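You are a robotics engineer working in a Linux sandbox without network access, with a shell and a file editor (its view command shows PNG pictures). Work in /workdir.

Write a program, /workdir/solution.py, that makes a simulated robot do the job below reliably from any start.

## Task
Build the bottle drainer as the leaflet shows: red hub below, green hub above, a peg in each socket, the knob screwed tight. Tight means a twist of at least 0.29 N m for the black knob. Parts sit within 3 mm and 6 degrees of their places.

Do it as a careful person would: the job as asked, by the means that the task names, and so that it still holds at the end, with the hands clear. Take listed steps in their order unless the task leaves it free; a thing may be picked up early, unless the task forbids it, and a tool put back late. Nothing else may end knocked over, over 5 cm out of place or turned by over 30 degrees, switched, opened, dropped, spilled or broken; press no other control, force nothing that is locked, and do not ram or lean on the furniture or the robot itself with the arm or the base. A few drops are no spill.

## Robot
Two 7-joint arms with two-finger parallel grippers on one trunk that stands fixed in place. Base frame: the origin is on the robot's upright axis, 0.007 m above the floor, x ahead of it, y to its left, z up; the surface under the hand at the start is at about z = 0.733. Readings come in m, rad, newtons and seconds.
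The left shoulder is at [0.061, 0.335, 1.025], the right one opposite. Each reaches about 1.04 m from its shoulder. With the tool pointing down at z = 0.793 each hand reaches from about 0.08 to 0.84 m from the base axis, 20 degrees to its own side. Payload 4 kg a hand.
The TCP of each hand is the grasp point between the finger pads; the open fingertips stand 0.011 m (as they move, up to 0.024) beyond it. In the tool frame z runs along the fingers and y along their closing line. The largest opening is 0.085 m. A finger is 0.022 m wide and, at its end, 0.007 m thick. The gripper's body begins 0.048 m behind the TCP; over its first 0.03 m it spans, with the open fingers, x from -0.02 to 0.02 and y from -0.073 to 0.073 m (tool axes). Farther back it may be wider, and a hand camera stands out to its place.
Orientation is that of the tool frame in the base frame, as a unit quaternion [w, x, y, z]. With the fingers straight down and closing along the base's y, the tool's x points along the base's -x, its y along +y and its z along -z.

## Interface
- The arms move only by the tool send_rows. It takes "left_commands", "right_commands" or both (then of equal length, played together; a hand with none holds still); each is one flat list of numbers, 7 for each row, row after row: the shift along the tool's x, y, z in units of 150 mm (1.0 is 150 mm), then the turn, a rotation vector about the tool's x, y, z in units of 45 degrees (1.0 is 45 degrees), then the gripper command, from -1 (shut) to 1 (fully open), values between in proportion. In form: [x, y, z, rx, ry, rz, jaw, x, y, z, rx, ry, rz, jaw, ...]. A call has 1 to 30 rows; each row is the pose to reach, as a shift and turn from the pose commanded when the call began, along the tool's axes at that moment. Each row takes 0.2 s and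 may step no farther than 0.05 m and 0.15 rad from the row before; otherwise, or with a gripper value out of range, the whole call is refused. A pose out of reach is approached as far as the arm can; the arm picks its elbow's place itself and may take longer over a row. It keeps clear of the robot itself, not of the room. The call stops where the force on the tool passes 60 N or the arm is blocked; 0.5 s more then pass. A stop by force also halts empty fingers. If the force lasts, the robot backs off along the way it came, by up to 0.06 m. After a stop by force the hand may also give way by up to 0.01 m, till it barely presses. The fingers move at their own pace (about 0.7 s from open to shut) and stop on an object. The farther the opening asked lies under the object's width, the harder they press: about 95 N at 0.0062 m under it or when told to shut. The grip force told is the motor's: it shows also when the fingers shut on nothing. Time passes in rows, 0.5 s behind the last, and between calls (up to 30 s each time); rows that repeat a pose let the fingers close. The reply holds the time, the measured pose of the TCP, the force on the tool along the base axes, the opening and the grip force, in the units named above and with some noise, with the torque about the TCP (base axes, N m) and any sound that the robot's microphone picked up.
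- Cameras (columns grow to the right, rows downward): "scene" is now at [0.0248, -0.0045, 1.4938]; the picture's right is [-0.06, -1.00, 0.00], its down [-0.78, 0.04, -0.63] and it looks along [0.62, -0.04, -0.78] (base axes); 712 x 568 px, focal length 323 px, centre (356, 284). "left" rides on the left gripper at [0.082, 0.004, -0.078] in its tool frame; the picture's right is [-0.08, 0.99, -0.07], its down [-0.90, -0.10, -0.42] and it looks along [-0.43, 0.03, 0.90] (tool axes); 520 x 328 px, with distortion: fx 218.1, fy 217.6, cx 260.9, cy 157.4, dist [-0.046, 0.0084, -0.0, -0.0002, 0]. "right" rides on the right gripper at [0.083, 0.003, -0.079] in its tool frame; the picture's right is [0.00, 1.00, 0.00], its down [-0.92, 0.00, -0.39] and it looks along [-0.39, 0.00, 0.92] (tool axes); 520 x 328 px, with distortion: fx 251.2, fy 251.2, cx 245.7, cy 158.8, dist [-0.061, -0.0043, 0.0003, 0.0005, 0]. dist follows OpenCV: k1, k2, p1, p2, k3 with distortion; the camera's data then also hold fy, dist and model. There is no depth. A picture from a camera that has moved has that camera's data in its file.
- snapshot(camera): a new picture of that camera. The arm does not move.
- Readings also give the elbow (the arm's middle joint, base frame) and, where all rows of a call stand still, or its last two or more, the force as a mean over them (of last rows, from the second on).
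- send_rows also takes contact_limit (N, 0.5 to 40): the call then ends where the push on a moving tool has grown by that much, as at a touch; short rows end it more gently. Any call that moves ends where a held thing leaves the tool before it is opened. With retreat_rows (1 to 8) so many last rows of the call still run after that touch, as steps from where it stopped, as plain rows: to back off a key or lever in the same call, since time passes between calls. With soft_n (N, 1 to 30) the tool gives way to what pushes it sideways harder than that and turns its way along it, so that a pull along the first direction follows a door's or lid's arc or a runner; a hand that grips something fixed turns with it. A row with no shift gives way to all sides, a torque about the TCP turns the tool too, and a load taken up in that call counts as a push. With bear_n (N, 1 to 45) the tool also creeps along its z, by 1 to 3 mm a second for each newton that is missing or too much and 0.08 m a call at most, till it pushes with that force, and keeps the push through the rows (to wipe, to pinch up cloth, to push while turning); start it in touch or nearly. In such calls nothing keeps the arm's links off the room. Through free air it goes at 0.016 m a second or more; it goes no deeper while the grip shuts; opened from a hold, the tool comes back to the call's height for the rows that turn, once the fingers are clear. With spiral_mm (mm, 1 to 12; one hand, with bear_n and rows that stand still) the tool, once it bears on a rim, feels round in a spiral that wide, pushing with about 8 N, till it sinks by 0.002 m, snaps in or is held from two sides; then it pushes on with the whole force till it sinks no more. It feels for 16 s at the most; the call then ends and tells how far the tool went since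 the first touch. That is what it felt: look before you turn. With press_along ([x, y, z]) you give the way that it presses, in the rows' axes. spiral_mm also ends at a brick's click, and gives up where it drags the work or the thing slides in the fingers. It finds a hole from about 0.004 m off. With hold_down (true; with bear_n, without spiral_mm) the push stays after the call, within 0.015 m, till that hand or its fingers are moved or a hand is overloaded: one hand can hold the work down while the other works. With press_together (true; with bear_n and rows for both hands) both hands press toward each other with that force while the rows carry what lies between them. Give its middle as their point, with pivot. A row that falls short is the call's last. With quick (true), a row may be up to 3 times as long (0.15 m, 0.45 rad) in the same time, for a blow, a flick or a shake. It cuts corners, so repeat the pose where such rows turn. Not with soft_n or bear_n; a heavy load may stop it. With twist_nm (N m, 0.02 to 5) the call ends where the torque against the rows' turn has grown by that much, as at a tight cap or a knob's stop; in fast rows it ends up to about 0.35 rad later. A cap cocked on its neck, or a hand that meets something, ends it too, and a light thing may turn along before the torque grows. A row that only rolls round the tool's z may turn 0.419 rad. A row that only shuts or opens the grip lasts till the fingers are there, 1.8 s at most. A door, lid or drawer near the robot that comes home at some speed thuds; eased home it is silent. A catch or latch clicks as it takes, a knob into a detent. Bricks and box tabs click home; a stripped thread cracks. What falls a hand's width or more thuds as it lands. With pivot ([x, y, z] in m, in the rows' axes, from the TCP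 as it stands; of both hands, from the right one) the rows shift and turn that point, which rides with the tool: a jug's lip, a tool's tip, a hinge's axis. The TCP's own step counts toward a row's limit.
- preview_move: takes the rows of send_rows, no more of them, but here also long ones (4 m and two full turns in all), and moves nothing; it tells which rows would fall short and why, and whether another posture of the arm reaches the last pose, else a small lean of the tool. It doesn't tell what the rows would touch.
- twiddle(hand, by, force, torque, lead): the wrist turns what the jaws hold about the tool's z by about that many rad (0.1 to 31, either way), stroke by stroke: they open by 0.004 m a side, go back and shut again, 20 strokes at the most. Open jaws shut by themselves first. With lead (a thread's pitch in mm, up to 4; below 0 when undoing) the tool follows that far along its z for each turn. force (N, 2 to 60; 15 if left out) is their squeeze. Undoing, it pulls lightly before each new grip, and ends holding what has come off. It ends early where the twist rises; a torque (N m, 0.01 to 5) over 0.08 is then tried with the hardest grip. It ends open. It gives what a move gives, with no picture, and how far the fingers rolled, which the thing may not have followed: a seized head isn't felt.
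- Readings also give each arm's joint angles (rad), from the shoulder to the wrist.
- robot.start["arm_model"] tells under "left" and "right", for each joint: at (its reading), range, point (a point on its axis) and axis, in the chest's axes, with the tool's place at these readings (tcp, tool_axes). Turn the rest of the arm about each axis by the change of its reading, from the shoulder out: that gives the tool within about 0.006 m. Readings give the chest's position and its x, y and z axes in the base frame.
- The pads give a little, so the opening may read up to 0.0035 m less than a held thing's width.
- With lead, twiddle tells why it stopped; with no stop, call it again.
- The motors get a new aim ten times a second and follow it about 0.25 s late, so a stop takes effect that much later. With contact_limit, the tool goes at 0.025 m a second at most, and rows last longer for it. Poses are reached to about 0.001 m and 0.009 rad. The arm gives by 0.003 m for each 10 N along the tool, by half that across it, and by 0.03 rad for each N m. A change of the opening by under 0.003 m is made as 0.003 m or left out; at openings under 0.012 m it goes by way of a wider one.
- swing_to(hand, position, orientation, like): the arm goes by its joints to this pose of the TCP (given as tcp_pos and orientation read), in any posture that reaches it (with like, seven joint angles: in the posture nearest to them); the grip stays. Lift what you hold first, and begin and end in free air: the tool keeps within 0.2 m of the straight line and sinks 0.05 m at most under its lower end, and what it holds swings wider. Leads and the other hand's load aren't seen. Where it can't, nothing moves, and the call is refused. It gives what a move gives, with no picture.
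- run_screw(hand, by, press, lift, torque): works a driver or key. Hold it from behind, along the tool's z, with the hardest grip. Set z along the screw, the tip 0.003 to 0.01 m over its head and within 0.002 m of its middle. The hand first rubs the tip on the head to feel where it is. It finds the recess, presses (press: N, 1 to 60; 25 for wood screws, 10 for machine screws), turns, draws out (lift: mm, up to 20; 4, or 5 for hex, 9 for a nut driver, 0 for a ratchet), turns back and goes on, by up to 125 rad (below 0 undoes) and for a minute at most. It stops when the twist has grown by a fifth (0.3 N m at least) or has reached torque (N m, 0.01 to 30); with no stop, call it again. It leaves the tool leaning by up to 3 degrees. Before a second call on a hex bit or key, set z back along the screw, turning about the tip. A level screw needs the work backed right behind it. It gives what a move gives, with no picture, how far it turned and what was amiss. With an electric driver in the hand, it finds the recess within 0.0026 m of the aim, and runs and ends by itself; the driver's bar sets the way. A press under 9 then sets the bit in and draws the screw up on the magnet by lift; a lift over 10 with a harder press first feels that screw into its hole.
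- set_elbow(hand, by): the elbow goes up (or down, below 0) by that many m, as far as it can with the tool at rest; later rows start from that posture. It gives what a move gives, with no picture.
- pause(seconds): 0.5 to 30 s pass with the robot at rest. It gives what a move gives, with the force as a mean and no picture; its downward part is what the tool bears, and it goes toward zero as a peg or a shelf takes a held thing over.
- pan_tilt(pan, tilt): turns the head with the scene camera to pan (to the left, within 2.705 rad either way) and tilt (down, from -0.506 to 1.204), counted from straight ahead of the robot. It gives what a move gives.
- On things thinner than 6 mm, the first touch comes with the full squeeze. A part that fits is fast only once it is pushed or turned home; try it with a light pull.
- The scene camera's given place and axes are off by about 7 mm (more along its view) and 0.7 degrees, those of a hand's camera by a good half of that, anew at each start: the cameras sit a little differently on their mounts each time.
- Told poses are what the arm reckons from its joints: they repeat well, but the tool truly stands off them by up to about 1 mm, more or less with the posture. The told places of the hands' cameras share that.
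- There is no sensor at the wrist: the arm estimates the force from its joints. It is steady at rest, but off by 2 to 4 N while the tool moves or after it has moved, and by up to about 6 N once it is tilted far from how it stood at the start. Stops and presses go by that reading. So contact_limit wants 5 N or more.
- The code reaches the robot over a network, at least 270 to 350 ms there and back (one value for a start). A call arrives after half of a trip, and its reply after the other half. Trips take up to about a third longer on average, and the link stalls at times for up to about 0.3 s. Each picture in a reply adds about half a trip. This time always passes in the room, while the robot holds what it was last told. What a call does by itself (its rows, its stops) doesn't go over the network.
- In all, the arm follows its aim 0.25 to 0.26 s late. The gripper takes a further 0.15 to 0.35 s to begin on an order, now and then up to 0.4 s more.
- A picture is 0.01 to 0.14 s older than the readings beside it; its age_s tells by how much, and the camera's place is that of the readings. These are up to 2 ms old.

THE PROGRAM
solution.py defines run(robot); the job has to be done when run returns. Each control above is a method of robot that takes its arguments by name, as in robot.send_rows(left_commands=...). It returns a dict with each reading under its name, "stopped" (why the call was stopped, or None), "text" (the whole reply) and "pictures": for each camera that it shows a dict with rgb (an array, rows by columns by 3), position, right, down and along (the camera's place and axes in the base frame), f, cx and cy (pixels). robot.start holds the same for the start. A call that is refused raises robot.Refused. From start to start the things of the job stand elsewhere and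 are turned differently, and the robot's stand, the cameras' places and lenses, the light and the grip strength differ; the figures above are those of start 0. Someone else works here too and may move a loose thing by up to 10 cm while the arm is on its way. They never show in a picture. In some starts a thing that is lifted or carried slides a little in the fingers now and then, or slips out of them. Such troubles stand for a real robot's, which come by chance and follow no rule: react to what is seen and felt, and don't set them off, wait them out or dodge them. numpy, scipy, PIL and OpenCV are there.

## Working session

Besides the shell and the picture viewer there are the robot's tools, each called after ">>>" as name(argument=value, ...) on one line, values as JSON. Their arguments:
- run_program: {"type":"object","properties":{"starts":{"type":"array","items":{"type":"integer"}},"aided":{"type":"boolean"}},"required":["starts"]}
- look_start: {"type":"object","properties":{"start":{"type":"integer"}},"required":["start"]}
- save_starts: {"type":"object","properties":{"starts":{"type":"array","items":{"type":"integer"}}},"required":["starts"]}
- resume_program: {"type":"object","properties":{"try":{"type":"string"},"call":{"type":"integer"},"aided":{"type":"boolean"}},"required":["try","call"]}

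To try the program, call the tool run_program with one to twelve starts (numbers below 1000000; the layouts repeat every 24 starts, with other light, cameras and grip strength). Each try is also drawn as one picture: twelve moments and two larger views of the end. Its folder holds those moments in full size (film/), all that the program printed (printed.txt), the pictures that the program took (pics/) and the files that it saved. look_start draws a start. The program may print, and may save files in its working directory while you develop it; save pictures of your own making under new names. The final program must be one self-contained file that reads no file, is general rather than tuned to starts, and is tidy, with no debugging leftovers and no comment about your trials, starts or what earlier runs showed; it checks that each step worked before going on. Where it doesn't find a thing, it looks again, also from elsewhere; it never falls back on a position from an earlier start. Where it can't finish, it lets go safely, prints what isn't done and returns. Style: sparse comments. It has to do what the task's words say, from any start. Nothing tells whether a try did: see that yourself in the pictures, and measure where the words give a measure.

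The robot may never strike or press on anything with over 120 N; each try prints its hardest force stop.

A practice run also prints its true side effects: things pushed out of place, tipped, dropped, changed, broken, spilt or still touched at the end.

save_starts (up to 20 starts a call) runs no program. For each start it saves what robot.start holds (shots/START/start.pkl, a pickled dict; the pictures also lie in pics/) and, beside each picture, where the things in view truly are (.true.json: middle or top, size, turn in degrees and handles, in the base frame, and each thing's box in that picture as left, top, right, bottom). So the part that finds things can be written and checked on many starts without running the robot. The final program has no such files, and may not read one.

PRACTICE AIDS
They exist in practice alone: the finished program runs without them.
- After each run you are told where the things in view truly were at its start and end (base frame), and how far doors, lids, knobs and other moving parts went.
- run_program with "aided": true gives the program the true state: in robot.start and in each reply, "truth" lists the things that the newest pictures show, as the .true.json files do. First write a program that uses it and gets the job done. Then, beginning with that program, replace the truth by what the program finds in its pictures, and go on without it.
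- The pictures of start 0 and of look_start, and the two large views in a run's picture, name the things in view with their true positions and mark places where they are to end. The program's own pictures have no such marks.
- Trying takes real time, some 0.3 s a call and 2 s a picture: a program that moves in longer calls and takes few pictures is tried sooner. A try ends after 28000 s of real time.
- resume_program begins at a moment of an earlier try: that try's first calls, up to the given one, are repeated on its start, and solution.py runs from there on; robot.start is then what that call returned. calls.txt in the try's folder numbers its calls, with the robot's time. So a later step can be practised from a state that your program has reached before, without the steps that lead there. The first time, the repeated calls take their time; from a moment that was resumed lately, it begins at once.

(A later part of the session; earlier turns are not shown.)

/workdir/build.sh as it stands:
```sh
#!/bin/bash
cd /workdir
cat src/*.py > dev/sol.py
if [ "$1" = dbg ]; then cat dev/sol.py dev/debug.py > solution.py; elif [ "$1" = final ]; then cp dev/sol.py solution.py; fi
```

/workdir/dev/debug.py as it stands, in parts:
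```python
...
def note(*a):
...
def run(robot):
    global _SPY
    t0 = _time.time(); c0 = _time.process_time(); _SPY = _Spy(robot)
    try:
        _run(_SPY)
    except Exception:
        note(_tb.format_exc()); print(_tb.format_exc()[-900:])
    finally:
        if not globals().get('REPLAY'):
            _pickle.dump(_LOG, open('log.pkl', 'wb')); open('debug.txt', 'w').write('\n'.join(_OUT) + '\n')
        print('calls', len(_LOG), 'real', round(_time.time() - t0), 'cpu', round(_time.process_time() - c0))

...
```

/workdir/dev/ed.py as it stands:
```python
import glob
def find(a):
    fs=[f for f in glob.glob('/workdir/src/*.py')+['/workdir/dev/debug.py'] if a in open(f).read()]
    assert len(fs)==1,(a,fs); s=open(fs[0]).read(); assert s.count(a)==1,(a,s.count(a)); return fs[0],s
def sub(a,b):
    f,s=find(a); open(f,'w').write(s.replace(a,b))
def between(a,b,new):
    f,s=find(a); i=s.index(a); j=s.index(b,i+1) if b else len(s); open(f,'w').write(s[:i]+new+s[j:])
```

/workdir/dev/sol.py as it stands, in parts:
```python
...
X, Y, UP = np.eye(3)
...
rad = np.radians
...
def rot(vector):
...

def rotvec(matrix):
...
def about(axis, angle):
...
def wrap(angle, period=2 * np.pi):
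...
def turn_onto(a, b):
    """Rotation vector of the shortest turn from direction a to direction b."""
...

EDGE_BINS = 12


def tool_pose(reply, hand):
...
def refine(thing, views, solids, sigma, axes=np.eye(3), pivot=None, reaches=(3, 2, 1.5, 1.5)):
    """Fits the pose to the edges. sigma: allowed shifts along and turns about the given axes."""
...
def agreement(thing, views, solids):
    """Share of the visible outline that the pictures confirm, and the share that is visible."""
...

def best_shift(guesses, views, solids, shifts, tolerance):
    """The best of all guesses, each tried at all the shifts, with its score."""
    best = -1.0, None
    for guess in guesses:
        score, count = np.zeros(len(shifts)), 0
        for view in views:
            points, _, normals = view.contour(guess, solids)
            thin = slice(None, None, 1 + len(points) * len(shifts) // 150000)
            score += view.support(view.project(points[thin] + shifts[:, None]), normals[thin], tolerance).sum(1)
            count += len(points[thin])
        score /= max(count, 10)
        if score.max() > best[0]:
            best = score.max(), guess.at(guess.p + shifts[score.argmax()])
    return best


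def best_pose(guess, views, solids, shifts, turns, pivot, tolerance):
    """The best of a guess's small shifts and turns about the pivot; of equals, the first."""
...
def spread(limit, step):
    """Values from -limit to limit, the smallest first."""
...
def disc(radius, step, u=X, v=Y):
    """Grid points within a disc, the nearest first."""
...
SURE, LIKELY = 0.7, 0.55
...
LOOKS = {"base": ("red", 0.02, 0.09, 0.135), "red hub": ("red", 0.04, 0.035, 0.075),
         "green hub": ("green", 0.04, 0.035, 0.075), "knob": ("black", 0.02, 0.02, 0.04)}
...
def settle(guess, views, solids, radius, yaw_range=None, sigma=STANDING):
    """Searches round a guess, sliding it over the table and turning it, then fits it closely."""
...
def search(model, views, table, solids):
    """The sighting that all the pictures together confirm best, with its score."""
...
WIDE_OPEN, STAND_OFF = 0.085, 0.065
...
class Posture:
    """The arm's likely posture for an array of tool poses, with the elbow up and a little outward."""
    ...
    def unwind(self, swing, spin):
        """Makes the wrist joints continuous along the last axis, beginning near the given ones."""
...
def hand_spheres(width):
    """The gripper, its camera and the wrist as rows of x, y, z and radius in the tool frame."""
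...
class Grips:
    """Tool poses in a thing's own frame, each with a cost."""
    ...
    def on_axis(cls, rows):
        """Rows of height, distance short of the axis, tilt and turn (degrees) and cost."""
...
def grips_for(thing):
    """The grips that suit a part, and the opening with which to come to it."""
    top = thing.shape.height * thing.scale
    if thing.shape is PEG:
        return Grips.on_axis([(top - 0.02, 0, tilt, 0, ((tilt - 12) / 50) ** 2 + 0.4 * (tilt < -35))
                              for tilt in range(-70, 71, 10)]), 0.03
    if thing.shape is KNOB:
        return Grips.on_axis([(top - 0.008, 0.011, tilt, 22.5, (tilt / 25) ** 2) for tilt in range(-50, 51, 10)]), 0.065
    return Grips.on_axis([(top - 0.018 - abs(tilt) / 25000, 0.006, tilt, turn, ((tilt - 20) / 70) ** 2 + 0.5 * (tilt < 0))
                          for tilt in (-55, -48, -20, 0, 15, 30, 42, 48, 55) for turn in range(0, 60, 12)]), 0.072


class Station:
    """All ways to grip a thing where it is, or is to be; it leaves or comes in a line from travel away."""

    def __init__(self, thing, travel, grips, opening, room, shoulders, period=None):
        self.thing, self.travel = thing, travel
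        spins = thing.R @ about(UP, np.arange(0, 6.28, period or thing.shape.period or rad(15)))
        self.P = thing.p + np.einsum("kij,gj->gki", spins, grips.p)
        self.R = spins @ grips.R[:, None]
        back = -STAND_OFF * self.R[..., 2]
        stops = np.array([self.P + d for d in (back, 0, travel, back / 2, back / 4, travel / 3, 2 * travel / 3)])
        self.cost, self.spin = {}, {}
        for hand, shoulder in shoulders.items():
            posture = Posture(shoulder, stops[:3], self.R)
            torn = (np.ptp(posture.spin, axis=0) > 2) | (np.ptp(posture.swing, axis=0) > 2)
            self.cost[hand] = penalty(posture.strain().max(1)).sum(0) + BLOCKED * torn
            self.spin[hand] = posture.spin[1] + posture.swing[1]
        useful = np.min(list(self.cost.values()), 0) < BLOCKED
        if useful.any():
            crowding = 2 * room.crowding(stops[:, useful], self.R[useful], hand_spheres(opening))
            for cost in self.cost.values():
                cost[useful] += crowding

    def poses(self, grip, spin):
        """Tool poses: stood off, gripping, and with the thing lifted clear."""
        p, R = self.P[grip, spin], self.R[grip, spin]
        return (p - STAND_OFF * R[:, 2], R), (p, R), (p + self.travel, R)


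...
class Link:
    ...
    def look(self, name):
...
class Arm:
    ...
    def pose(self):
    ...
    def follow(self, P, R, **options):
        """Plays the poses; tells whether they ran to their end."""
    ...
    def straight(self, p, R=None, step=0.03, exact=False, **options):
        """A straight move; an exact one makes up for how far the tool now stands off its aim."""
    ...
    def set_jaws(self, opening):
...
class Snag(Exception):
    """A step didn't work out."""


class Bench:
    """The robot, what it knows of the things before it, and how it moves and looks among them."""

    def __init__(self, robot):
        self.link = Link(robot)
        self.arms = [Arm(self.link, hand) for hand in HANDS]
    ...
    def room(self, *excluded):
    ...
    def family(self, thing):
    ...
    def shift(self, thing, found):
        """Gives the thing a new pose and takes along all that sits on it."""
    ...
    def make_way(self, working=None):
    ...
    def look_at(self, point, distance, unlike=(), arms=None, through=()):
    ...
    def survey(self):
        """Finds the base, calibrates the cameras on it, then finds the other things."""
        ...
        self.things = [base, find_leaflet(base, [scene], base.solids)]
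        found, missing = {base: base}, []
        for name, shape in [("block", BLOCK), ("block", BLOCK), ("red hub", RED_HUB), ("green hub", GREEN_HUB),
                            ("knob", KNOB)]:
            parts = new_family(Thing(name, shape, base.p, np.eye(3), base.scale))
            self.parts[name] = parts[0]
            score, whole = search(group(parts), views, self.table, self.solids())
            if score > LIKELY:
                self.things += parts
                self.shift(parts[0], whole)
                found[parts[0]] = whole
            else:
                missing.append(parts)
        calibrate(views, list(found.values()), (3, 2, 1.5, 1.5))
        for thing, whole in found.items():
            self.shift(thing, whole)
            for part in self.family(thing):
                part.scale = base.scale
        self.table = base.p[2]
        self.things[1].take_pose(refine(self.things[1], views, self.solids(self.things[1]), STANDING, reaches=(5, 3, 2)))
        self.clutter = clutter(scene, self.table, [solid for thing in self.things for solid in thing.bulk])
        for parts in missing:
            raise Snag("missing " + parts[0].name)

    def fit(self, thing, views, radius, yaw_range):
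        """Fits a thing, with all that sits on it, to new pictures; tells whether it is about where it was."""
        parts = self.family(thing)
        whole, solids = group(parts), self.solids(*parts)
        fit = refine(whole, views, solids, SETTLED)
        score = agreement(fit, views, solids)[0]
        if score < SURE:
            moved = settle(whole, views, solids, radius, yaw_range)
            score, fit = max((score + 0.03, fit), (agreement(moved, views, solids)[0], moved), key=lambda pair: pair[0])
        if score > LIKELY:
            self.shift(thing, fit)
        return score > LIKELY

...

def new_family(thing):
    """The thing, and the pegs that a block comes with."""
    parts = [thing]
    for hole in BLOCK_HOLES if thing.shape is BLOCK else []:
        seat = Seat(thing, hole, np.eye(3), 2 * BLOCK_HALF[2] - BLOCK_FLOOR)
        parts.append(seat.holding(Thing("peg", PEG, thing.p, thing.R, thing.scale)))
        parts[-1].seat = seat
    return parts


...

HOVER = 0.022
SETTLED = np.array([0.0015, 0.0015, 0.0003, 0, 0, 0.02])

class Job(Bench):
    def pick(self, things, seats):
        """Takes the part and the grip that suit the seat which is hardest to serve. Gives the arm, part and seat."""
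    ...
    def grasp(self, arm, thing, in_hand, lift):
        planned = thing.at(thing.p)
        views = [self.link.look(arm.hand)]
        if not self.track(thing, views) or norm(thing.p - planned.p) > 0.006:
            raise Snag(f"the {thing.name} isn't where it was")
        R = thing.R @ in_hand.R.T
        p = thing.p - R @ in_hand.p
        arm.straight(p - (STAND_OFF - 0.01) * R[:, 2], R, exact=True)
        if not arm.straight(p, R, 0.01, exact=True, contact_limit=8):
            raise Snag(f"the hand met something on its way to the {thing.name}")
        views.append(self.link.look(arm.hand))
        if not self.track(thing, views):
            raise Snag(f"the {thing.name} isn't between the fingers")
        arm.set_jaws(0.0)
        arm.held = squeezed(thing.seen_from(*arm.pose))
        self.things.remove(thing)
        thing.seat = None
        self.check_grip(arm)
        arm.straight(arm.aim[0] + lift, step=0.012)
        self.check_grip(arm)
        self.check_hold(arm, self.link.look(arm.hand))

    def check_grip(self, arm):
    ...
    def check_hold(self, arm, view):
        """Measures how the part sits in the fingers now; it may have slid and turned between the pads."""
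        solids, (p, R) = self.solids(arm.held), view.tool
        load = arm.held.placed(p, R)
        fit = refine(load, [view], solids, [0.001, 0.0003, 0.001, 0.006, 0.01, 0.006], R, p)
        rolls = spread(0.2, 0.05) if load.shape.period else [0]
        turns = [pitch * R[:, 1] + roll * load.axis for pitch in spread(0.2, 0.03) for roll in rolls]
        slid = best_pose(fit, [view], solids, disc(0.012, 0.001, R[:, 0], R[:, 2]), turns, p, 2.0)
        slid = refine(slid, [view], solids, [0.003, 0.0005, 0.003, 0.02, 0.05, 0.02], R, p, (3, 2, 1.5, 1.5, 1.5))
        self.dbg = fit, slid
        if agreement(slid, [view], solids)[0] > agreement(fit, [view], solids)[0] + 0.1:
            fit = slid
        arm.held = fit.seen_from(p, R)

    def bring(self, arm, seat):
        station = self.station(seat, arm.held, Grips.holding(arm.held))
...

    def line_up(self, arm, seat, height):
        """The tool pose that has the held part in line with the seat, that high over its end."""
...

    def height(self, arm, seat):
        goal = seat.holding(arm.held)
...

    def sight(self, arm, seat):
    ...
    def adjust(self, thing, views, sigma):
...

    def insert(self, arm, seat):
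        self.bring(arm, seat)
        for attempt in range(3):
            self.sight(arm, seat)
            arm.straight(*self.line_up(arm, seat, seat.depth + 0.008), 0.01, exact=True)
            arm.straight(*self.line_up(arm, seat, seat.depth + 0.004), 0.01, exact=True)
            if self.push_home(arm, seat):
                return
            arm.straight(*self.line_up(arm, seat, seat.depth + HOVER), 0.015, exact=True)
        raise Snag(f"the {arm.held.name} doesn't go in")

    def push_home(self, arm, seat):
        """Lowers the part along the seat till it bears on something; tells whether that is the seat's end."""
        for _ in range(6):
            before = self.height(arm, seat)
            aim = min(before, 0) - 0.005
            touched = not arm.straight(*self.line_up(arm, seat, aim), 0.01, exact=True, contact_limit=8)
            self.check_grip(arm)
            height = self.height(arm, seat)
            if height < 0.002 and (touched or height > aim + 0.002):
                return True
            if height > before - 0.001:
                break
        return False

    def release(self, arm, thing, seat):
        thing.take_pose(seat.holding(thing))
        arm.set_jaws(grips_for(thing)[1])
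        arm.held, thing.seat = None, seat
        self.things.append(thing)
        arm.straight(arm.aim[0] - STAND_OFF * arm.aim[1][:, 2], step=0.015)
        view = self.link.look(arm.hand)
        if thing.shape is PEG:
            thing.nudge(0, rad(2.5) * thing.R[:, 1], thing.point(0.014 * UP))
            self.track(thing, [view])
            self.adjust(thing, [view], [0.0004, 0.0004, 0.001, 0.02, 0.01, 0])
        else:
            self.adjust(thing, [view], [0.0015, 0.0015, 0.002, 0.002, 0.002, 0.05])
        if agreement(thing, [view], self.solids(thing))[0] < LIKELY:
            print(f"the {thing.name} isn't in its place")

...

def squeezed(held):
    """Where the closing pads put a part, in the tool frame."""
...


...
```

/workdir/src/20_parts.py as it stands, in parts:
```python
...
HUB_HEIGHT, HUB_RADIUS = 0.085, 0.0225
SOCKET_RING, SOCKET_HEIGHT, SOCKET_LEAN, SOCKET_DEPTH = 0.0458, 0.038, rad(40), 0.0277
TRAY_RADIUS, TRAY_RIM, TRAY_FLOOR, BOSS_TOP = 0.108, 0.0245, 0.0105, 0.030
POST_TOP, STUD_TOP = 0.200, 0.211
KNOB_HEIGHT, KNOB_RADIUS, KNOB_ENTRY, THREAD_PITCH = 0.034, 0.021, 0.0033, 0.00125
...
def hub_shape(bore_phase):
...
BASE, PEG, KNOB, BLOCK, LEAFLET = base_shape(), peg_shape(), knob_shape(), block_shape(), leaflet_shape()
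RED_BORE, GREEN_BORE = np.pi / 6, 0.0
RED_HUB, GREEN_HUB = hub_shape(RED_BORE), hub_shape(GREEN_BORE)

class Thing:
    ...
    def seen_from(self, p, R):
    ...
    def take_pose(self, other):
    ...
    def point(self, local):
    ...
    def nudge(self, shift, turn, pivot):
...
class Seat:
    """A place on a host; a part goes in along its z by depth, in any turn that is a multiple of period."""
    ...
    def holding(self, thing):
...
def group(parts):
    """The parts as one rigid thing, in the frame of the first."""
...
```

```bash
cd /workdir/dev && cat > e4.py <<'EOF'
from ed import *
between("    def fit(self, thing, views, radius, yaw_range):","def new_family",'''    def rating(self, thing, views):
        """Agreement and visible share of a thing with all that sits on it."""
        parts = self.family(thing)
        return agreement(group(parts), views, self.solids(*parts))

    def track(self, thing, views):
        """Fits all that a thing stands with to new pictures; false if they show that it is gone."""
        parts = self.family(thing.root)
        whole, solids = group(parts), self.solids(*parts)
        if agreement(whole, views, solids)[1] < 0.15:
            return True
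        fit = refine(whole, views, solids, SETTLED)
        if agreement(fit, views, solids)[0] < SURE:
            fit = better(fit, settle(whole, views, solids, 0.02, rad(10)), views, solids, 0.1)
        if agreement(fit, views, solids)[0] < 0.5:
            return False
        self.shift(parts[0], fit)
        for hub in parts[1:]:
            if hub.shape in BORES and self.rating(hub, views)[1] > 0.25:
                self.take_up_play(hub, views)
        return self.rating(parts[0], views)[0] > LIKELY

    def take_up_play(self, hub, views):
        parts = self.family(hub)
        whole, solids, sigma = group(parts), self.solids(*parts), [0.0002, 0.0002, 0, 0, 0, 0.02]
        turned = best_pose(whole, views, solids, STILL, np.outer(spread(0.1, 0.012), UP), whole.p, 1.5)
        self.shift(hub, better(*(refine(guess, views, solids, sigma) for guess in (whole, turned)), views, solids, 0.05))

    def glance(self):
        """Checks in the scene camera whether someone has moved a thing."""
        scene = self.link.look("scene")
        for thing in [thing for thing in self.things if thing.seat is None and thing.name in (*LOOKS, "block")]:
            parts = self.family(thing)
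            whole, solids = group(parts), self.solids(*parts)
            score, seen = agreement(refine(whole, [scene], solids, SETTLED), [scene], solids)
            note("GLANCE", thing.name, round(score, 2), round(seen, 2))
            if score < 0.45 and seen > 0.6:
                new_score, found = search(whole, [scene], self.table, solids)
                if new_score > max(LIKELY, score + 0.2):
                    self.shift(thing, found)

    def locate(self, thing):
        """Looks for a thing from ever more places, beginning where it was last."""
        parts = self.family(thing)
        whole, solids = group(parts), self.solids(*parts)
        self.make_way()
        scene = self.link.look("scene")
        views = [scene]
        for place in [thing.p] + [np.array([x, y, self.table]) for x in (0.72, 0.45) for y in (0, -0.3, 0.3)]:
            score, found = search(whole, views, self.table, solids)
            if score > 0.5:
                self.shift(thing, found)
                views = [self.look_at(found.middle, 0.28, views, through=parts)] + views
                found = settle(found, views, solids, 0.008, 0.15)
                if agreement(found, views, solids)[0] > 0.6:
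                    return self.shift(thing, found)
            views = [self.look_at(place, 0.38, [scene], through=parts), scene]
        raise Snag(f"the {thing.name} isn't to be found")


''')
sub("def best_shift(",'''def better(usual, other, views, solids, margin):
    """The usual fit, unless the other one is clearly better."""
    return other if agreement(other, views, solids)[0] > agreement(usual, views, solids)[0] + margin else usual


def best_shift(''')
sub("EDGE_BINS = 12\n","EDGE_BINS = 12\nSTILL = np.zeros((1, 3))\n")
sub('''RED_BORE, GREEN_BORE = np.pi / 6, 0.0
RED_HUB, GREEN_HUB = hub_shape(RED_BORE), hub_shape(GREEN_BORE)''','''BORES = {hub_shape(phase): phase for phase in (np.pi / 6, 0.0)}
RED_HUB, GREEN_HUB = BORES''')
sub('''            raise Snag("missing " + parts[0].name)''','''            self.things += parts
            self.locate(parts[0])''')
sub("((tilt - 12) / 50) ** 2 + 0.4 * (tilt < -35))","((tilt - 12) / 50) ** 2 + (not -35 < tilt < 55))")
between("    return Grips.on_axis([(top - 0.018 - abs","class Station",'''    flat = np.degrees(BORES[thing.shape])
    return Grips.on_axis([(top - 0.018 - abs(tilt) / 25000, 0.006, tilt, flat + turn,
                           ((tilt - 20) / 70) ** 2 + 0.5 * (tilt < 0) + 0.6 * (turn > 0))
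                          for tilt in (-55, -48, -20, 0, 15, 30, 42, 48, 55) for turn in (0, 15, 30, 45)]), 0.072


''')
between("        rolls = spread(0.2, 0.05) if","    def bring(",'''        if load.shape is PEG:
            slid = best_pose(fit, [view], solids, STILL, np.outer(spread(0.3, 0.01), R[:, 1]), p, 1.0)
            sigma, margin = [0.0007, 0.0003, 0.0007, 0.006, 0.03, 0.006], 0.04
        else:
            turns = [pitch * R[:, 1] + roll * load.axis for pitch in spread(0.25, 0.04) for roll in spread(0.2, 0.05)]
            slid = best_pose(fit, [view], solids, disc(0.01, 0.001, R[:, 0], R[:, 2]), turns, p, 2.0)
            sigma, margin = [0.003, 0.0005, 0.003, 0.02, 0.05, 0.02], 0.15 if load.shape is KNOB else 0.05
        slid = refine(slid, [view], solids, sigma, R, p)
        arm.held = better(fit, slid, [view], solids, margin).seen_from(p, R)

''')
between("    def line_up(self","    def height(",'''    def line_up(self, arm, seat, height, aside=0.0):
        """The tool pose that has the held part in line with the seat, that high over its end.

        aside tries it a little off, in the way that the hand's camera judges worst.
        """
        goal, load = seat.holding(arm.held), arm.load
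        turn = rot(turn_onto(load.axis, goal.axis))
        if seat.period:
            twist = wrap(rotvec(goal.R @ (turn @ load.R).T) @ goal.axis, seat.period)
            turn, aside = about(goal.axis, twist + aside / SOCKET_RING) @ turn, 0.0
        R = turn @ arm.pose[1]
        return goal.p + height * goal.axis + aside * np.cross(R[:, 1], goal.axis) - R @ arm.held.p, R

''')
between("    def insert(self, arm, seat):","def squeezed",'''    def insert(self, arm, seat):
        self.bring(arm, seat)
        for aside in (0, 0, 0.003, -0.003, 0.006, -0.006):
            self.sight(arm, seat)
            for clearance in (HOVER - 0.005, 0.008):
                arm.straight(*self.line_up(arm, seat, seat.depth + clearance, aside), 0.01, exact=True, contact_limit=12)
            if self.push_home(arm, seat, aside):
                return
            arm.straight(*self.line_up(arm, seat, seat.depth + HOVER - 0.005, aside), 0.015, exact=True)
        raise Snag(f"the {arm.held.name} doesn't go in")

    def push_home(self, arm, seat, aside):
        """Lowers the part along the seat till it bears on something; tells whether that is the seat's end."""
        height = self.height(arm, seat)
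        for _ in range(8):
            before, aim = height, min(height, 0) - 0.005
            touched = not arm.straight(*self.line_up(arm, seat, aim, aside), 0.01, exact=True, contact_limit=8)
            self.check_grip(arm)
            height = self.height(arm, seat)
            if height < -0.012:
                break
            if height > before - 0.001 or height < 0.002 and (touched or height > aim + 0.002):
                return height < np.clip(seat.depth / 3, 0.002, 0.008)
        return False

    def release(self, arm, thing, seat):
        thing.take_pose(seat.holding(thing))
        if thing.shape is PEG:
            thing.nudge(0, rad(3.9) * np.cross(UP, thing.axis), thing.point(0.014 * UP))
        arm.set_jaws(grips_for(thing)[1])
        arm.held, thing.seat = None, seat
        self.things.append(thing)
        arm.straight(arm.aim[0] - STAND_OFF * arm.aim[1][:, 2], step=0.015)

    def confirm(self, thing, views):
        """Tells whether the part is seen to sit in its seat, looking from other places if need be."""
        for _ in range(3):
            self.track(thing, views)
            self.adjust(thing, views, [0.0005, 0.0005, 0.002, 0.02, 0.02, 0.05])
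            score, seen = agreement(thing, views, self.solids(thing))
            if score > LIKELY and seen > 0.5 and self.rating(thing.seat.host, views)[1] > 0.4:
                return True
            views = views + [self.look_at(thing.middle, 0.24, views, through=self.family(thing.root))]
        return False

    def install(self, things, seats):
        arm, thing, seat = self.pick(things, seats)
        self.insert(arm, seat)
        if thing.shape is KNOB:
            seat = self.screw(arm, seat)
        self.release(arm, thing, seat)
        if not self.confirm(thing, [self.link.look(arm.hand)]):
            print(f"the {thing.name} isn't in its place")
        return seat

    def free_turn(self, arm, pose, centre, way):
        """How far the hand can go round the knob, clockwise (1) or back (-1)."""
        angles = rad(np.arange(0, 235, 5))
        P, R = circling(pose, centre, way * angles)
        posture = Posture(arm.shoulder, P, R)
        posture.unwind(*arm.wrist)
        strain, gaps = posture.strain(), self.room().gaps(P, R, hand_spheres(REGRIP))
        free = np.all(strain < np.maximum(strain[:, :1] + 0.01, 0.9), 0)
        free &= np.all(gaps > np.minimum(gaps[:, :1] - 0.001, 0.004), 0)
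        return angles[np.cumprod(free).sum() - 1]

    def twist(self, arm, centre, step, press):
        """One stroke, bearing down so that the base stays put. Gives the turn made and whether the twist ended it."""
        before = arm.pose[1]
        angle = min(self.free_turn(arm, arm.aim, centre, 1), 27 * step)
        angles = np.append([0, 0], np.linspace(0, angle, int(np.ceil(angle / step - 0.01)) + 1))
        if arm.follow(*circling(arm.aim, centre, angles), bear_n=press, twist_nm=TIGHT, press_along=(-UP @ before).tolist()):
            return angle, False
        return (0.3 - rotvec(arm.pose[1] @ before.T)[2]) % (2 * np.pi) - 0.3, "torque" in str(self.link.readings["stopped"])

    def regrip(self, arm, seat, height):
        """Lets go of the knob, turns back by a whole number of its flats and takes it again."""
        p, R = self.line_up(arm, seat, height)
        centre, raised = seat.holding(arm.held).p, (p + 0.008 * UP, R)
        arm.set_jaws(REGRIP)
        arm.straight(*raised)
        arm.aim = arm.pose
        back = (self.free_turn(arm, (p, R), centre, -1) + 0.01) // KNOB.period * KNOB.period
        arm.follow(*circling(raised, centre, np.linspace(0, -back, int(back / 0.14) + 2)))
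        for _ in range(2):
            arm.straight(*circling((p, R), centre, -back), exact=True)
        arm.set_jaws(0.0)
        self.check_grip(arm)

    def screw(self, arm, seat):
        """Screws the knob down till it withstands the twist in a fresh grip. Gives the seat that it then has."""
        turned, travel = 0.0, (STUD_TOP - KNOB_ENTRY - POST_TOP) * seat.host.scale
        for _ in range(40):
            near_end = turned > 27
            made, stiff = self.twist(arm, seat.holding(arm.held).p, *((0.06, 25) if near_end else (0.14, 12)))
            turned += made
            note("TURNED", round(turned, 2), stiff, round(self.height(arm, seat) + travel, 4))
            if stiff and made < 0.3 and turned > 20:
                R = seat.host.R.T @ arm.load.R
                return Seat(seat.host, POST_TOP * UP, rot(turn_onto(R[:, 2], UP)) @ R, 0)
            if turned > 60:
                break
            self.regrip(arm, seat, -min(THREAD_PITCH * turned / (2 * np.pi), travel))
        raise Snag("the knob doesn't get tight")

    def attempt(self, things, seats):
        for _ in range(3):
            try:
                self.glance()
                return self.install(things, seats)
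            except Moved as moved:
                self.locate(moved.thing.root)
        raise Snag("too many")

    def build(self):
        self.survey()
        base = self.parts["base"]
        for name, level in (("red hub", BOSS_TOP), ("green hub", BOSS_TOP + HUB_HEIGHT)):
            hub = self.parts[name]
            view = self.look_at(base.point(0.16 * UP), 0.17, through=[base])
            self.track(base, [view])
            base.take_pose(refine(base, [view], self.solids(base), [0, 0, 0, 0, 0, 0.05]))
            self.attempt([hub], [Seat(base, level * UP, about(UP, -BORES[hub.shape]), STUD_TOP - level, np.pi / 3)])
            sockets = [Seat(hub, mouth - SOCKET_DEPTH * R[:, 2], R, SOCKET_DEPTH) for mouth, R in map(socket, range(6))]
            while sockets:
                sockets.remove(self.attempt([t for t in self.things if t.shape is PEG and t.root is not base], sockets))
        self.attempt([self.parts["knob"]], [Seat(base, (STUD_TOP - KNOB_ENTRY) * UP, np.eye(3), KNOB_ENTRY)])
        self.make_way()


def circling(pose, centre, angles):
    """The pose turned clockwise about the vertical through centre by each of the angles."""
    turns = about(UP, -angles)
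    return centre + turns @ (pose[0] - centre), turns @ pose[1]


''')
sub("HOVER = 0.022\n","HOVER, REGRIP, TIGHT = 0.022, 0.06, 0.55\n")
sub('''    """A step didn't work out."""
''','''    """A step didn't work out."""


class Moved(Snag):
    def __init__(self, thing):
        super().__init__(f"the {thing.name} isn't where it was")
        self.thing = thing
''')
sub('''            raise Snag(f"the {thing.name} isn't where it was")
''','''            raise Moved(thing)
''')
sub("print(_tb.format_exc()[-900:])","print(_tb.format_exc().strip().split('\\n')[-1])")
EOF
python e4.py && cd .. && ./build.sh dbg && python -c "import solution"
```

```text
(no output)
```

>>> run_program(starts=[97,98,99,100,101,102,103,104], aided=true)

```text
start 97: the program ran to its end; ended at 445 s after 243 calls; force stops 0; side effects: bt hub2 is still touched; picture: runs/014_start97/film.png
truly, at the start (base frame, m): drainer base middle [0.681, -0.007, 0.839], turned -45.0 degrees; white peg middle [0.566, 0.249, 0.804], turned 18.0 degrees; white peg middle [0.617, 0.245, 0.804], turned -72.0 degrees; white peg middle [0.668, 0.242, 0.804], turned -10.0 degrees; white peg middle [0.563, 0.2, 0.804], turned 89.0 degrees; white peg middle [0.614, 0.197, 0.804], turned 154.0 degrees; white peg middle [0.665, 0.194, 0.804], turned 93.0 degrees; red hub middle [0.459, 0.239, 0.775], turned -115.0 degrees; white peg middle [0.597, -0.221, 0.804], turned -53.0 degrees; white peg middle [0.648, -0.219, 0.804], turned -14.0 degrees; white peg middle [0.698, -0.216, 0.804], turned 75.0 degrees; white peg middle [0.599, -0.27, 0.804], turned -80.0 degrees; white peg middle [0.65, -0.268, 0.804], turned 22.0 degrees; white peg middle [0.701, -0.265, 0.804], turned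 -92.0 degrees; green hub middle [0.456, -0.083, 0.775], turned 173.0 degrees; black knob middle [0.602, -0.343, 0.749], turned -84.0 degrees
truly, at the end (base frame, m): drainer base middle [0.681, -0.007, 0.839], turned -45.0 degrees; white peg middle [0.612, -0.027, 0.826], turned 1.0 degrees; white peg middle [0.617, 0.245, 0.804], turned -72.0 degrees; white peg middle [0.668, 0.242, 0.804], turned -10.0 degrees; white peg middle [0.698, 0.063, 0.826], turned 92.0 degrees; white peg middle [0.614, 0.197, 0.804], turned 154.0 degrees; white peg middle [0.665, 0.194, 0.804], turned 93.0 degrees; red hub middle [0.681, -0.006, 0.806], turned 136.0 degrees; white peg middle [0.75, 0.014, 0.826], turned -26.0 degrees; white peg middle [0.629, 0.043, 0.826], turned 21.0 degrees; white peg middle [0.664, -0.076, 0.826], turned 47.0 degrees; white peg middle [0.733, -0.056, 0.826], turned -86.0 degrees; white peg middle [0.65, -0.268, 0.804], turned 22.0 degrees; white peg middle [0.7, -0.265, 0.804], turned -92.0 degrees; green hub middle [0.685, -0.018, 0.977], turned 152.0 degrees; black knob middle [0.602, -0.343, 0.749], turned -84.0 degrees
<run_path>.Snag: the green hub doesn't go in
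calls 244 real 346 cpu 29

start 98: the program ran to its end; ended at 930 s after 474 calls; force stops 0; side effects: none; picture: runs/014_start98/film.png
truly, at the start (base frame, m): drainer base middle [0.587, -0.029, 0.83], turned 71.0 degrees; white peg middle [0.551, 0.216, 0.797], turned 86.0 degrees; white peg middle [0.598, 0.219, 0.797], turned 110.0 degrees; white peg middle [0.645, 0.222, 0.797], turned 163.0 degrees; white peg middle [0.554, 0.171, 0.797], turned -139.0 degrees; white peg middle [0.601, 0.174, 0.797], turned -144.0 degrees; white peg middle [0.648, 0.177, 0.797], turned 113.0 degrees; red hub middle [0.368, -0.067, 0.771], turned 15.0 degrees; white peg middle [0.523, -0.202, 0.797], turned -154.0 degrees; white peg middle [0.569, -0.208, 0.797], turned 167.0 degrees; white peg middle [0.616, -0.213, 0.797], turned -6.0 degrees; white peg middle [0.517, -0.247, 0.797], turned 72.0 degrees; white peg middle [0.564, -0.252, 0.797], turned 40.0 degrees; white peg middle [0.611, -0.258, 0.797], turned -147.0 degrees; green hub middle [0.396, 0.241, 0.771], turned 79.0 degrees; black knob middle [0.545, -0.328, 0.747], turned 55.0 degrees
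truly, at the end (base frame, m): drainer base middle [0.589, -0.029, 0.83], turned 73.0 degrees; white peg middle [0.654, -0.014, 0.818], turned 111.0 degrees; white peg middle [0.524, -0.043, 0.818], turned 55.0 degrees; white peg middle [0.609, 0.035, 0.818], turned 171.0 degrees; white peg middle [0.634, -0.077, 0.818], turned -163.0 degrees; white peg middle [0.652, -0.048, 0.898], turned -133.0 degrees; white peg middle [0.638, 0.017, 0.898], turned 124.0 degrees; red hub middle [0.589, -0.028, 0.799], turned 73.0 degrees; white peg middle [0.575, 0.036, 0.898], turned -141.0 degrees; white peg middle [0.541, -0.073, 0.898], turned 170.0 degrees; white peg middle [0.569, -0.092, 0.818], turned -9.0 degrees; white peg middle [0.526, -0.009, 0.898], turned 85.0 degrees; white peg middle [0.604, -0.093, 0.898], turned 60.0 degrees; white peg middle [0.544, 0.02, 0.818], turned -129.0 degrees; green hub middle [0.589, -0.028, 0.879], turned 73.0 degrees; black knob middle [0.589, -0.029, 0.935], turned -63.0 degrees
calls 475 real 973 cpu 38

start 99: the program ran to its end; ended at 622 s after 355 calls; force stops 0; side effects: the hand isn't clear of bt base; picture: runs/014_start99/film.png
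truly, at the start (base frame, m): drainer base middle [0.659, -0.1, 0.846], turned -99.0 degrees; white peg middle [0.663, 0.197, 0.812], turned -135.0 degrees; white peg middle [0.704, 0.172, 0.812], turned -42.0 degrees; white peg middle [0.746, 0.147, 0.812], turned -121.0 degrees; white peg middle [0.639, 0.157, 0.812], turned -96.0 degrees; white peg middle [0.681, 0.132, 0.812], turned 13.0 degrees; white peg middle [0.722, 0.107, 0.812], turned 26.0 degrees; red hub middle [0.502, -0.329, 0.785], turned 25.0 degrees; white peg middle [0.646, -0.311, 0.812], turned 114.0 degrees; white peg middle [0.694, -0.314, 0.812], turned -171.0 degrees; white peg middle [0.742, -0.316, 0.812], turned 42.0 degrees; white peg middle [0.643, -0.357, 0.812], turned -159.0 degrees; white peg middle [0.691, -0.36, 0.812], turned 48.0 degrees; white peg middle [0.739, -0.363, 0.812], turned 93.0 degrees; green hub middle [0.491, 0.03, 0.785], turned -71.0 degrees; black knob middle [0.477, -0.453, 0.761], turned -102.0 degrees
truly, at the end (base frame, m): drainer base middle [0.659, -0.1, 0.846], turned -99.0 degrees; white peg middle [0.67, -0.033, 0.834], turned -169.0 degrees; white peg middle [0.701, -0.046, 0.915], turned -11.0 degrees; white peg middle [0.634, -0.037, 0.915], turned -110.0 degrees; white peg middle [0.606, -0.057, 0.833], turned 4.0 degrees; white peg middle [0.618, -0.154, 0.915], turned -46.0 degrees; white peg middle [0.592, -0.091, 0.915], turned 56.0 degrees; red hub middle [0.659, -0.1, 0.814], turned 21.0 degrees; white peg middle [0.723, -0.075, 0.833], turned 159.0 degrees; white peg middle [0.727, -0.109, 0.915], turned -145.0 degrees; white peg middle [0.685, -0.163, 0.915], turned 14.0 degrees; white peg middle [0.712, -0.143, 0.833], turned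 -155.0 degrees; white peg middle [0.649, -0.168, 0.833], turned 39.0 degrees; white peg middle [0.596, -0.125, 0.834], turned -125.0 degrees; green hub middle [0.659, -0.1, 0.896], turned -98.0 degrees; black knob middle [0.611, -0.042, 0.77], turned -80.0 degrees
<run_path>.Snag: the knob has slipped from the fingers
calls 356 real 524 cpu 34

start 100: the program ran to its end; ended at 515 s after 281 calls; force stops 0; side effects: none; picture: runs/014_start100/film.png
truly, at the start (base frame, m): drainer base middle [0.544, 0.008, 0.849], turned 63.0 degrees; white peg middle [0.445, 0.251, 0.814], turned -127.0 degrees; white peg middle [0.495, 0.249, 0.814], turned 17.0 degrees; white peg middle [0.545, 0.248, 0.814], turned -149.0 degrees; white peg middle [0.443, 0.203, 0.814], turned 15.0 degrees; white peg middle [0.493, 0.201, 0.814], turned 174.0 degrees; white peg middle [0.543, 0.2, 0.814], turned 75.0 degrees; red hub middle [0.328, 0.085, 0.786], turned -22.0 degrees; white peg middle [0.559, -0.171, 0.814], turned 50.0 degrees; white peg middle [0.608, -0.165, 0.814], turned 144.0 degrees; white peg middle [0.658, -0.159, 0.814], turned -47.0 degrees; white peg middle [0.565, -0.219, 0.814], turned 68.0 degrees; white peg middle [0.614, -0.213, 0.814], turned 89.0 degrees; white peg middle [0.664, -0.207, 0.814], turned -75.0 degrees; green hub middle [0.419, -0.199, 0.786], turned -107.0 degrees; black knob middle [0.623, -0.371, 0.76], turned 175.0 degrees
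truly, at the end (base frame, m): drainer base middle [0.544, 0.008, 0.849], turned 63.0 degrees; white peg middle [0.616, 0.011, 0.836], turned -95.0 degrees; white peg middle [0.577, 0.071, 0.836], turned -1.0 degrees; white peg middle [0.506, 0.067, 0.836], turned -155.0 degrees; white peg middle [0.513, -0.055, 0.836], turned -60.0 degrees; white peg middle [0.608, -0.023, 0.921], turned -163.0 degrees; white peg middle [0.474, 0.004, 0.836], turned 67.0 degrees; red hub middle [0.545, 0.008, 0.816], turned -57.0 degrees; white peg middle [0.583, -0.052, 0.836], turned 41.0 degrees; white peg middle [0.539, 0.078, 0.921], turned 151.0 degrees; white peg middle [0.658, -0.159, 0.814], turned -47.0 degrees; white peg middle [0.603, 0.048, 0.921], turned 77.0 degrees; white peg middle [0.466, -0.185, 0.749], turned 84.0 degrees; white peg middle [0.664, -0.207, 0.814], turned -75.0 degrees; green hub middle [0.544, 0.008, 0.901], turned -116.0 degrees; black knob middle [0.623, -0.371, 0.76], turned 175.0 degrees
truly, parts that move: green mailer right front ear turns from 90 (shut) to 0 (open) degrees: -0 at the start, -0 to -0 on the way, -0 at the end; green mailer front wall turns from 90 (shut) to 0 (open) degrees: 0 at the start, 0 to 0 on the way, 0 at the end
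<run_path>.Snag: the peg has slipped from the fingers
calls 282 real 412 cpu 34

start 101: the program ran to its end; ended at 949 s after 479 calls; force stops 0; side effects: none; picture: runs/014_start101/film.png
truly, at the start (base frame, m): drainer base middle [0.417, 0.183, 0.834], turned 94.0 degrees; white peg middle [0.586, 0.407, 0.8], turned 101.0 degrees; white peg middle [0.632, 0.424, 0.8], turned 68.0 degrees; white peg middle [0.678, 0.442, 0.8], turned -154.0 degrees; white peg middle [0.603, 0.363, 0.8], turned 169.0 degrees; white peg middle [0.649, 0.381, 0.8], turned -56.0 degrees; white peg middle [0.694, 0.398, 0.8], turned 156.0 degrees; red hub middle [0.404, 0.462, 0.772], turned -75.0 degrees; white peg middle [0.569, -0.003, 0.8], turned -22.0 degrees; white peg middle [0.618, -0.001, 0.8], turned -91.0 degrees; white peg middle [0.667, 0.001, 0.8], turned -36.0 degrees; white peg middle [0.571, -0.05, 0.8], turned -102.0 degrees; white peg middle [0.62, -0.048, 0.8], turned -55.0 degrees; white peg middle [0.669, -0.046, 0.8], turned 131.0 degrees; green hub middle [0.597, -0.166, 0.772], turned 41.0 degrees; black knob middle [0.455, -0.155, 0.747], turned -150.0 degrees
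truly, at the end (base frame, m): drainer base middle [0.425, 0.182, 0.834], turned 65.0 degrees; white peg middle [0.463, 0.125, 0.821], turned 42.0 degrees; white peg middle [0.418, 0.251, 0.904], turned 138.0 degrees; white peg middle [0.481, 0.222, 0.904], turned 151.0 degrees; white peg middle [0.356, 0.177, 0.821], turned 102.0 degrees; white peg middle [0.455, 0.244, 0.821], turned -63.0 degrees; white peg middle [0.494, 0.187, 0.821], turned 102.0 degrees; red hub middle [0.425, 0.182, 0.801], turned -176.0 degrees; white peg middle [0.395, 0.12, 0.821], turned -34.0 degrees; white peg middle [0.362, 0.211, 0.904], turned -162.0 degrees; white peg middle [0.368, 0.142, 0.904], turned 14.0 degrees; white peg middle [0.386, 0.239, 0.821], turned -120.0 degrees; white peg middle [0.487, 0.153, 0.904], turned -67.0 degrees; white peg middle [0.431, 0.113, 0.904], turned 111.0 degrees; green hub middle [0.424, 0.182, 0.884], turned 65.0 degrees; black knob middle [0.425, 0.182, 0.943], turned -158.0 degrees
truly, parts that move: green mailer right inner wall turns from 90 (shut) to 0 (open) degrees: 0 at the start, 0 to 0 on the way, 0 at the end; green mailer right wall top turns from 90 (shut) to 0 (open) degrees: 0 at the start, 0 to 0 on the way, 0 at the end; green mailer right front ear turns from 90 (shut) to 0 (open) degrees: -0 at the start, -0 to -0 on the way, -0 at the end; green mailer right outer wall turns from 90 (shut) to 0 (open) degrees: 0 at the start, 0 to 0 on the way, 0 at the end; green mailer right back ear turns from 90 (shut) to 0 (open) degrees: 0 at the start, 0 to 0 on the way, 0 at the end; green mailer front wall turns from 90 (shut) to 0 (open) degrees: 0 at the start, 0 to 0 on the way, 0 at the end
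the knob isn't in its place
calls 480 real 1065 cpu 41

start 102: the program ran to its end; ended at 195 s after 89 calls; force stops 0; side effects: none; picture: runs/014_start102/film.png
truly, at the start (base frame, m): drainer base middle [0.541, -0.138, 0.844], turned -90.0 degrees; white peg middle [0.645, 0.033, 0.81], turned 100.0 degrees; white peg middle [0.694, 0.028, 0.81], turned 178.0 degrees; white peg middle [0.743, 0.023, 0.81], turned -166.0 degrees; white peg middle [0.64, -0.014, 0.81], turned 85.0 degrees; white peg middle [0.689, -0.019, 0.81], turned -130.0 degrees; white peg middle [0.738, -0.024, 0.81], turned -159.0 degrees; red hub middle [0.448, -0.371, 0.782], turned -43.0 degrees; white peg middle [0.585, -0.356, 0.81], turned 55.0 degrees; white peg middle [0.633, -0.369, 0.81], turned 102.0 degrees; white peg middle [0.68, -0.381, 0.81], turned -134.0 degrees; white peg middle [0.573, -0.402, 0.81], turned -27.0 degrees; white peg middle [0.621, -0.414, 0.81], turned 78.0 degrees; white peg middle [0.668, -0.427, 0.81], turned -174.0 degrees; green hub middle [0.456, 0.036, 0.782], turned -125.0 degrees; black knob middle [0.374, -0.469, 0.757], turned 90.0 degrees
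truly, at the end (base frame, m): drainer base middle [0.543, -0.149, 0.844], turned -90.0 degrees; white peg middle [0.645, 0.033, 0.81], turned 100.0 degrees; white peg middle [0.694, 0.028, 0.81], turned 178.0 degrees; white peg middle [0.743, 0.023, 0.81], turned -166.0 degrees; white peg middle [0.64, -0.014, 0.81], turned 85.0 degrees; white peg middle [0.689, -0.019, 0.81], turned -130.0 degrees; white peg middle [0.738, -0.024, 0.81], turned -159.0 degrees; red hub middle [0.448, -0.371, 0.782], turned -43.0 degrees; white peg middle [0.585, -0.356, 0.81], turned 55.0 degrees; white peg middle [0.633, -0.369, 0.81], turned 102.0 degrees; white peg middle [0.68, -0.381, 0.81], turned -134.0 degrees; white peg middle [0.573, -0.402, 0.81], turned -27.0 degrees; white peg middle [0.621, -0.414, 0.81], turned 78.0 degrees; white peg middle [0.668, -0.427, 0.81], turned -174.0 degrees; green hub middle [0.456, 0.036, 0.782], turned -125.0 degrees; black knob middle [0.374, -0.469, 0.757], turned 90.0 degrees
<run_path>.Snag: too many
calls 90 real 144 cpu 51

start 103: the program ran to its end; ended at 56 s after 31 calls; force stops 0; side effects: none; picture: runs/014_start103/film.png
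truly, at the start (base frame, m): drainer base middle [0.462, -0.152, 0.853], turned -171.0 degrees; white peg middle [0.61, 0.069, 0.818], turned 43.0 degrees; white peg middle [0.659, 0.056, 0.818], turned 73.0 degrees; white peg middle [0.707, 0.043, 0.818], turned -74.0 degrees; white peg middle [0.598, 0.022, 0.818], turned 80.0 degrees; white peg middle [0.646, 0.009, 0.818], turned -41.0 degrees; white peg middle [0.695, -0.004, 0.818], turned -19.0 degrees; red hub middle [0.431, 0.088, 0.79], turned -66.0 degrees; white peg middle [0.504, -0.387, 0.818], turned -101.0 degrees; white peg middle [0.55, -0.367, 0.818], turned -82.0 degrees; white peg middle [0.596, -0.348, 0.818], turned 142.0 degrees; white peg middle [0.522, -0.431, 0.818], turned 119.0 degrees; white peg middle [0.568, -0.412, 0.818], turned -91.0 degrees; white peg middle [0.615, -0.392, 0.818], turned -2.0 degrees; green hub middle [0.354, -0.403, 0.79], turned -127.0 degrees; black knob middle [0.512, -0.548, 0.764], turned -176.0 degrees
truly, at the end (base frame, m): drainer base middle [0.548, -0.156, 0.853], turned -170.0 degrees; white peg middle [0.61, 0.069, 0.818], turned 43.0 degrees; white peg middle [0.659, 0.056, 0.818], turned 73.0 degrees; white peg middle [0.707, 0.043, 0.818], turned -74.0 degrees; white peg middle [0.598, 0.022, 0.818], turned 80.0 degrees; white peg middle [0.646, 0.009, 0.818], turned -41.0 degrees; white peg middle [0.695, -0.004, 0.818], turned -19.0 degrees; red hub middle [0.431, 0.088, 0.79], turned -66.0 degrees; white peg middle [0.504, -0.387, 0.818], turned -101.0 degrees; white peg middle [0.55, -0.367, 0.818], turned -82.0 degrees; white peg middle [0.596, -0.348, 0.818], turned 142.0 degrees; white peg middle [0.522, -0.431, 0.818], turned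 119.0 degrees; white peg middle [0.568, -0.412, 0.818], turned -91.0 degrees; white peg middle [0.615, -0.392, 0.818], turned -2.0 degrees; green hub middle [0.354, -0.403, 0.79], turned -127.0 degrees; black knob middle [0.512, -0.548, 0.764], turned -176.0 degrees
<run_path>.Snag: the pictures of the base don't agree
calls 32 real 32 cpu 3

start 104: the program ran to its end; ended at 782 s after 422 calls; force stops 0; side effects: none; picture: runs/014_start104/film.png
truly, at the start (base frame, m): drainer base middle [0.598, -0.155, 0.853], turned -91.0 degrees; white peg middle [0.601, 0.098, 0.819], turned -126.0 degrees; white peg middle [0.645, 0.077, 0.819], turned -148.0 degrees; white peg middle [0.689, 0.055, 0.819], turned 86.0 degrees; white peg middle [0.58, 0.056, 0.819], turned -24.0 degrees; white peg middle [0.624, 0.034, 0.819], turned -10.0 degrees; white peg middle [0.668, 0.013, 0.819], turned -24.0 degrees; red hub middle [0.378, -0.327, 0.791], turned -149.0 degrees; white peg middle [0.497, -0.352, 0.819], turned -94.0 degrees; white peg middle [0.544, -0.366, 0.819], turned 162.0 degrees; white peg middle [0.591, -0.38, 0.819], turned -129.0 degrees; white peg middle [0.484, -0.397, 0.819], turned 110.0 degrees; white peg middle [0.531, -0.411, 0.819], turned -63.0 degrees; white peg middle [0.578, -0.425, 0.819], turned 3.0 degrees; green hub middle [0.393, -0.154, 0.791], turned -177.0 degrees; black knob middle [0.486, -0.488, 0.766], turned 52.0 degrees
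truly, at the end (base frame, m): drainer base middle [0.599, -0.155, 0.853], turned -90.0 degrees; white peg middle [0.658, -0.191, 0.84], turned -74.0 degrees; white peg middle [0.668, -0.155, 0.924], turned -116.0 degrees; white peg middle [0.634, -0.095, 0.924], turned 124.0 degrees; white peg middle [0.659, -0.122, 0.84], turned -69.0 degrees; white peg middle [0.6, -0.086, 0.84], turned 23.0 degrees; white peg middle [0.633, -0.215, 0.924], turned -45.0 degrees; red hub middle [0.599, -0.155, 0.821], turned -91.0 degrees; white peg middle [0.53, -0.155, 0.924], turned -64.0 degrees; white peg middle [0.597, -0.224, 0.84], turned -173.0 degrees; white peg middle [0.538, -0.188, 0.84], turned -69.0 degrees; white peg middle [0.564, -0.095, 0.924], turned 100.0 degrees; white peg middle [0.564, -0.215, 0.924], turned -41.0 degrees; white peg middle [0.54, -0.119, 0.84], turned 51.0 degrees; green hub middle [0.599, -0.155, 0.904], turned 150.0 degrees; black knob middle [0.599, -0.155, 0.962], turned 0.0 degrees
calls 423 real 802 cpu 37
```

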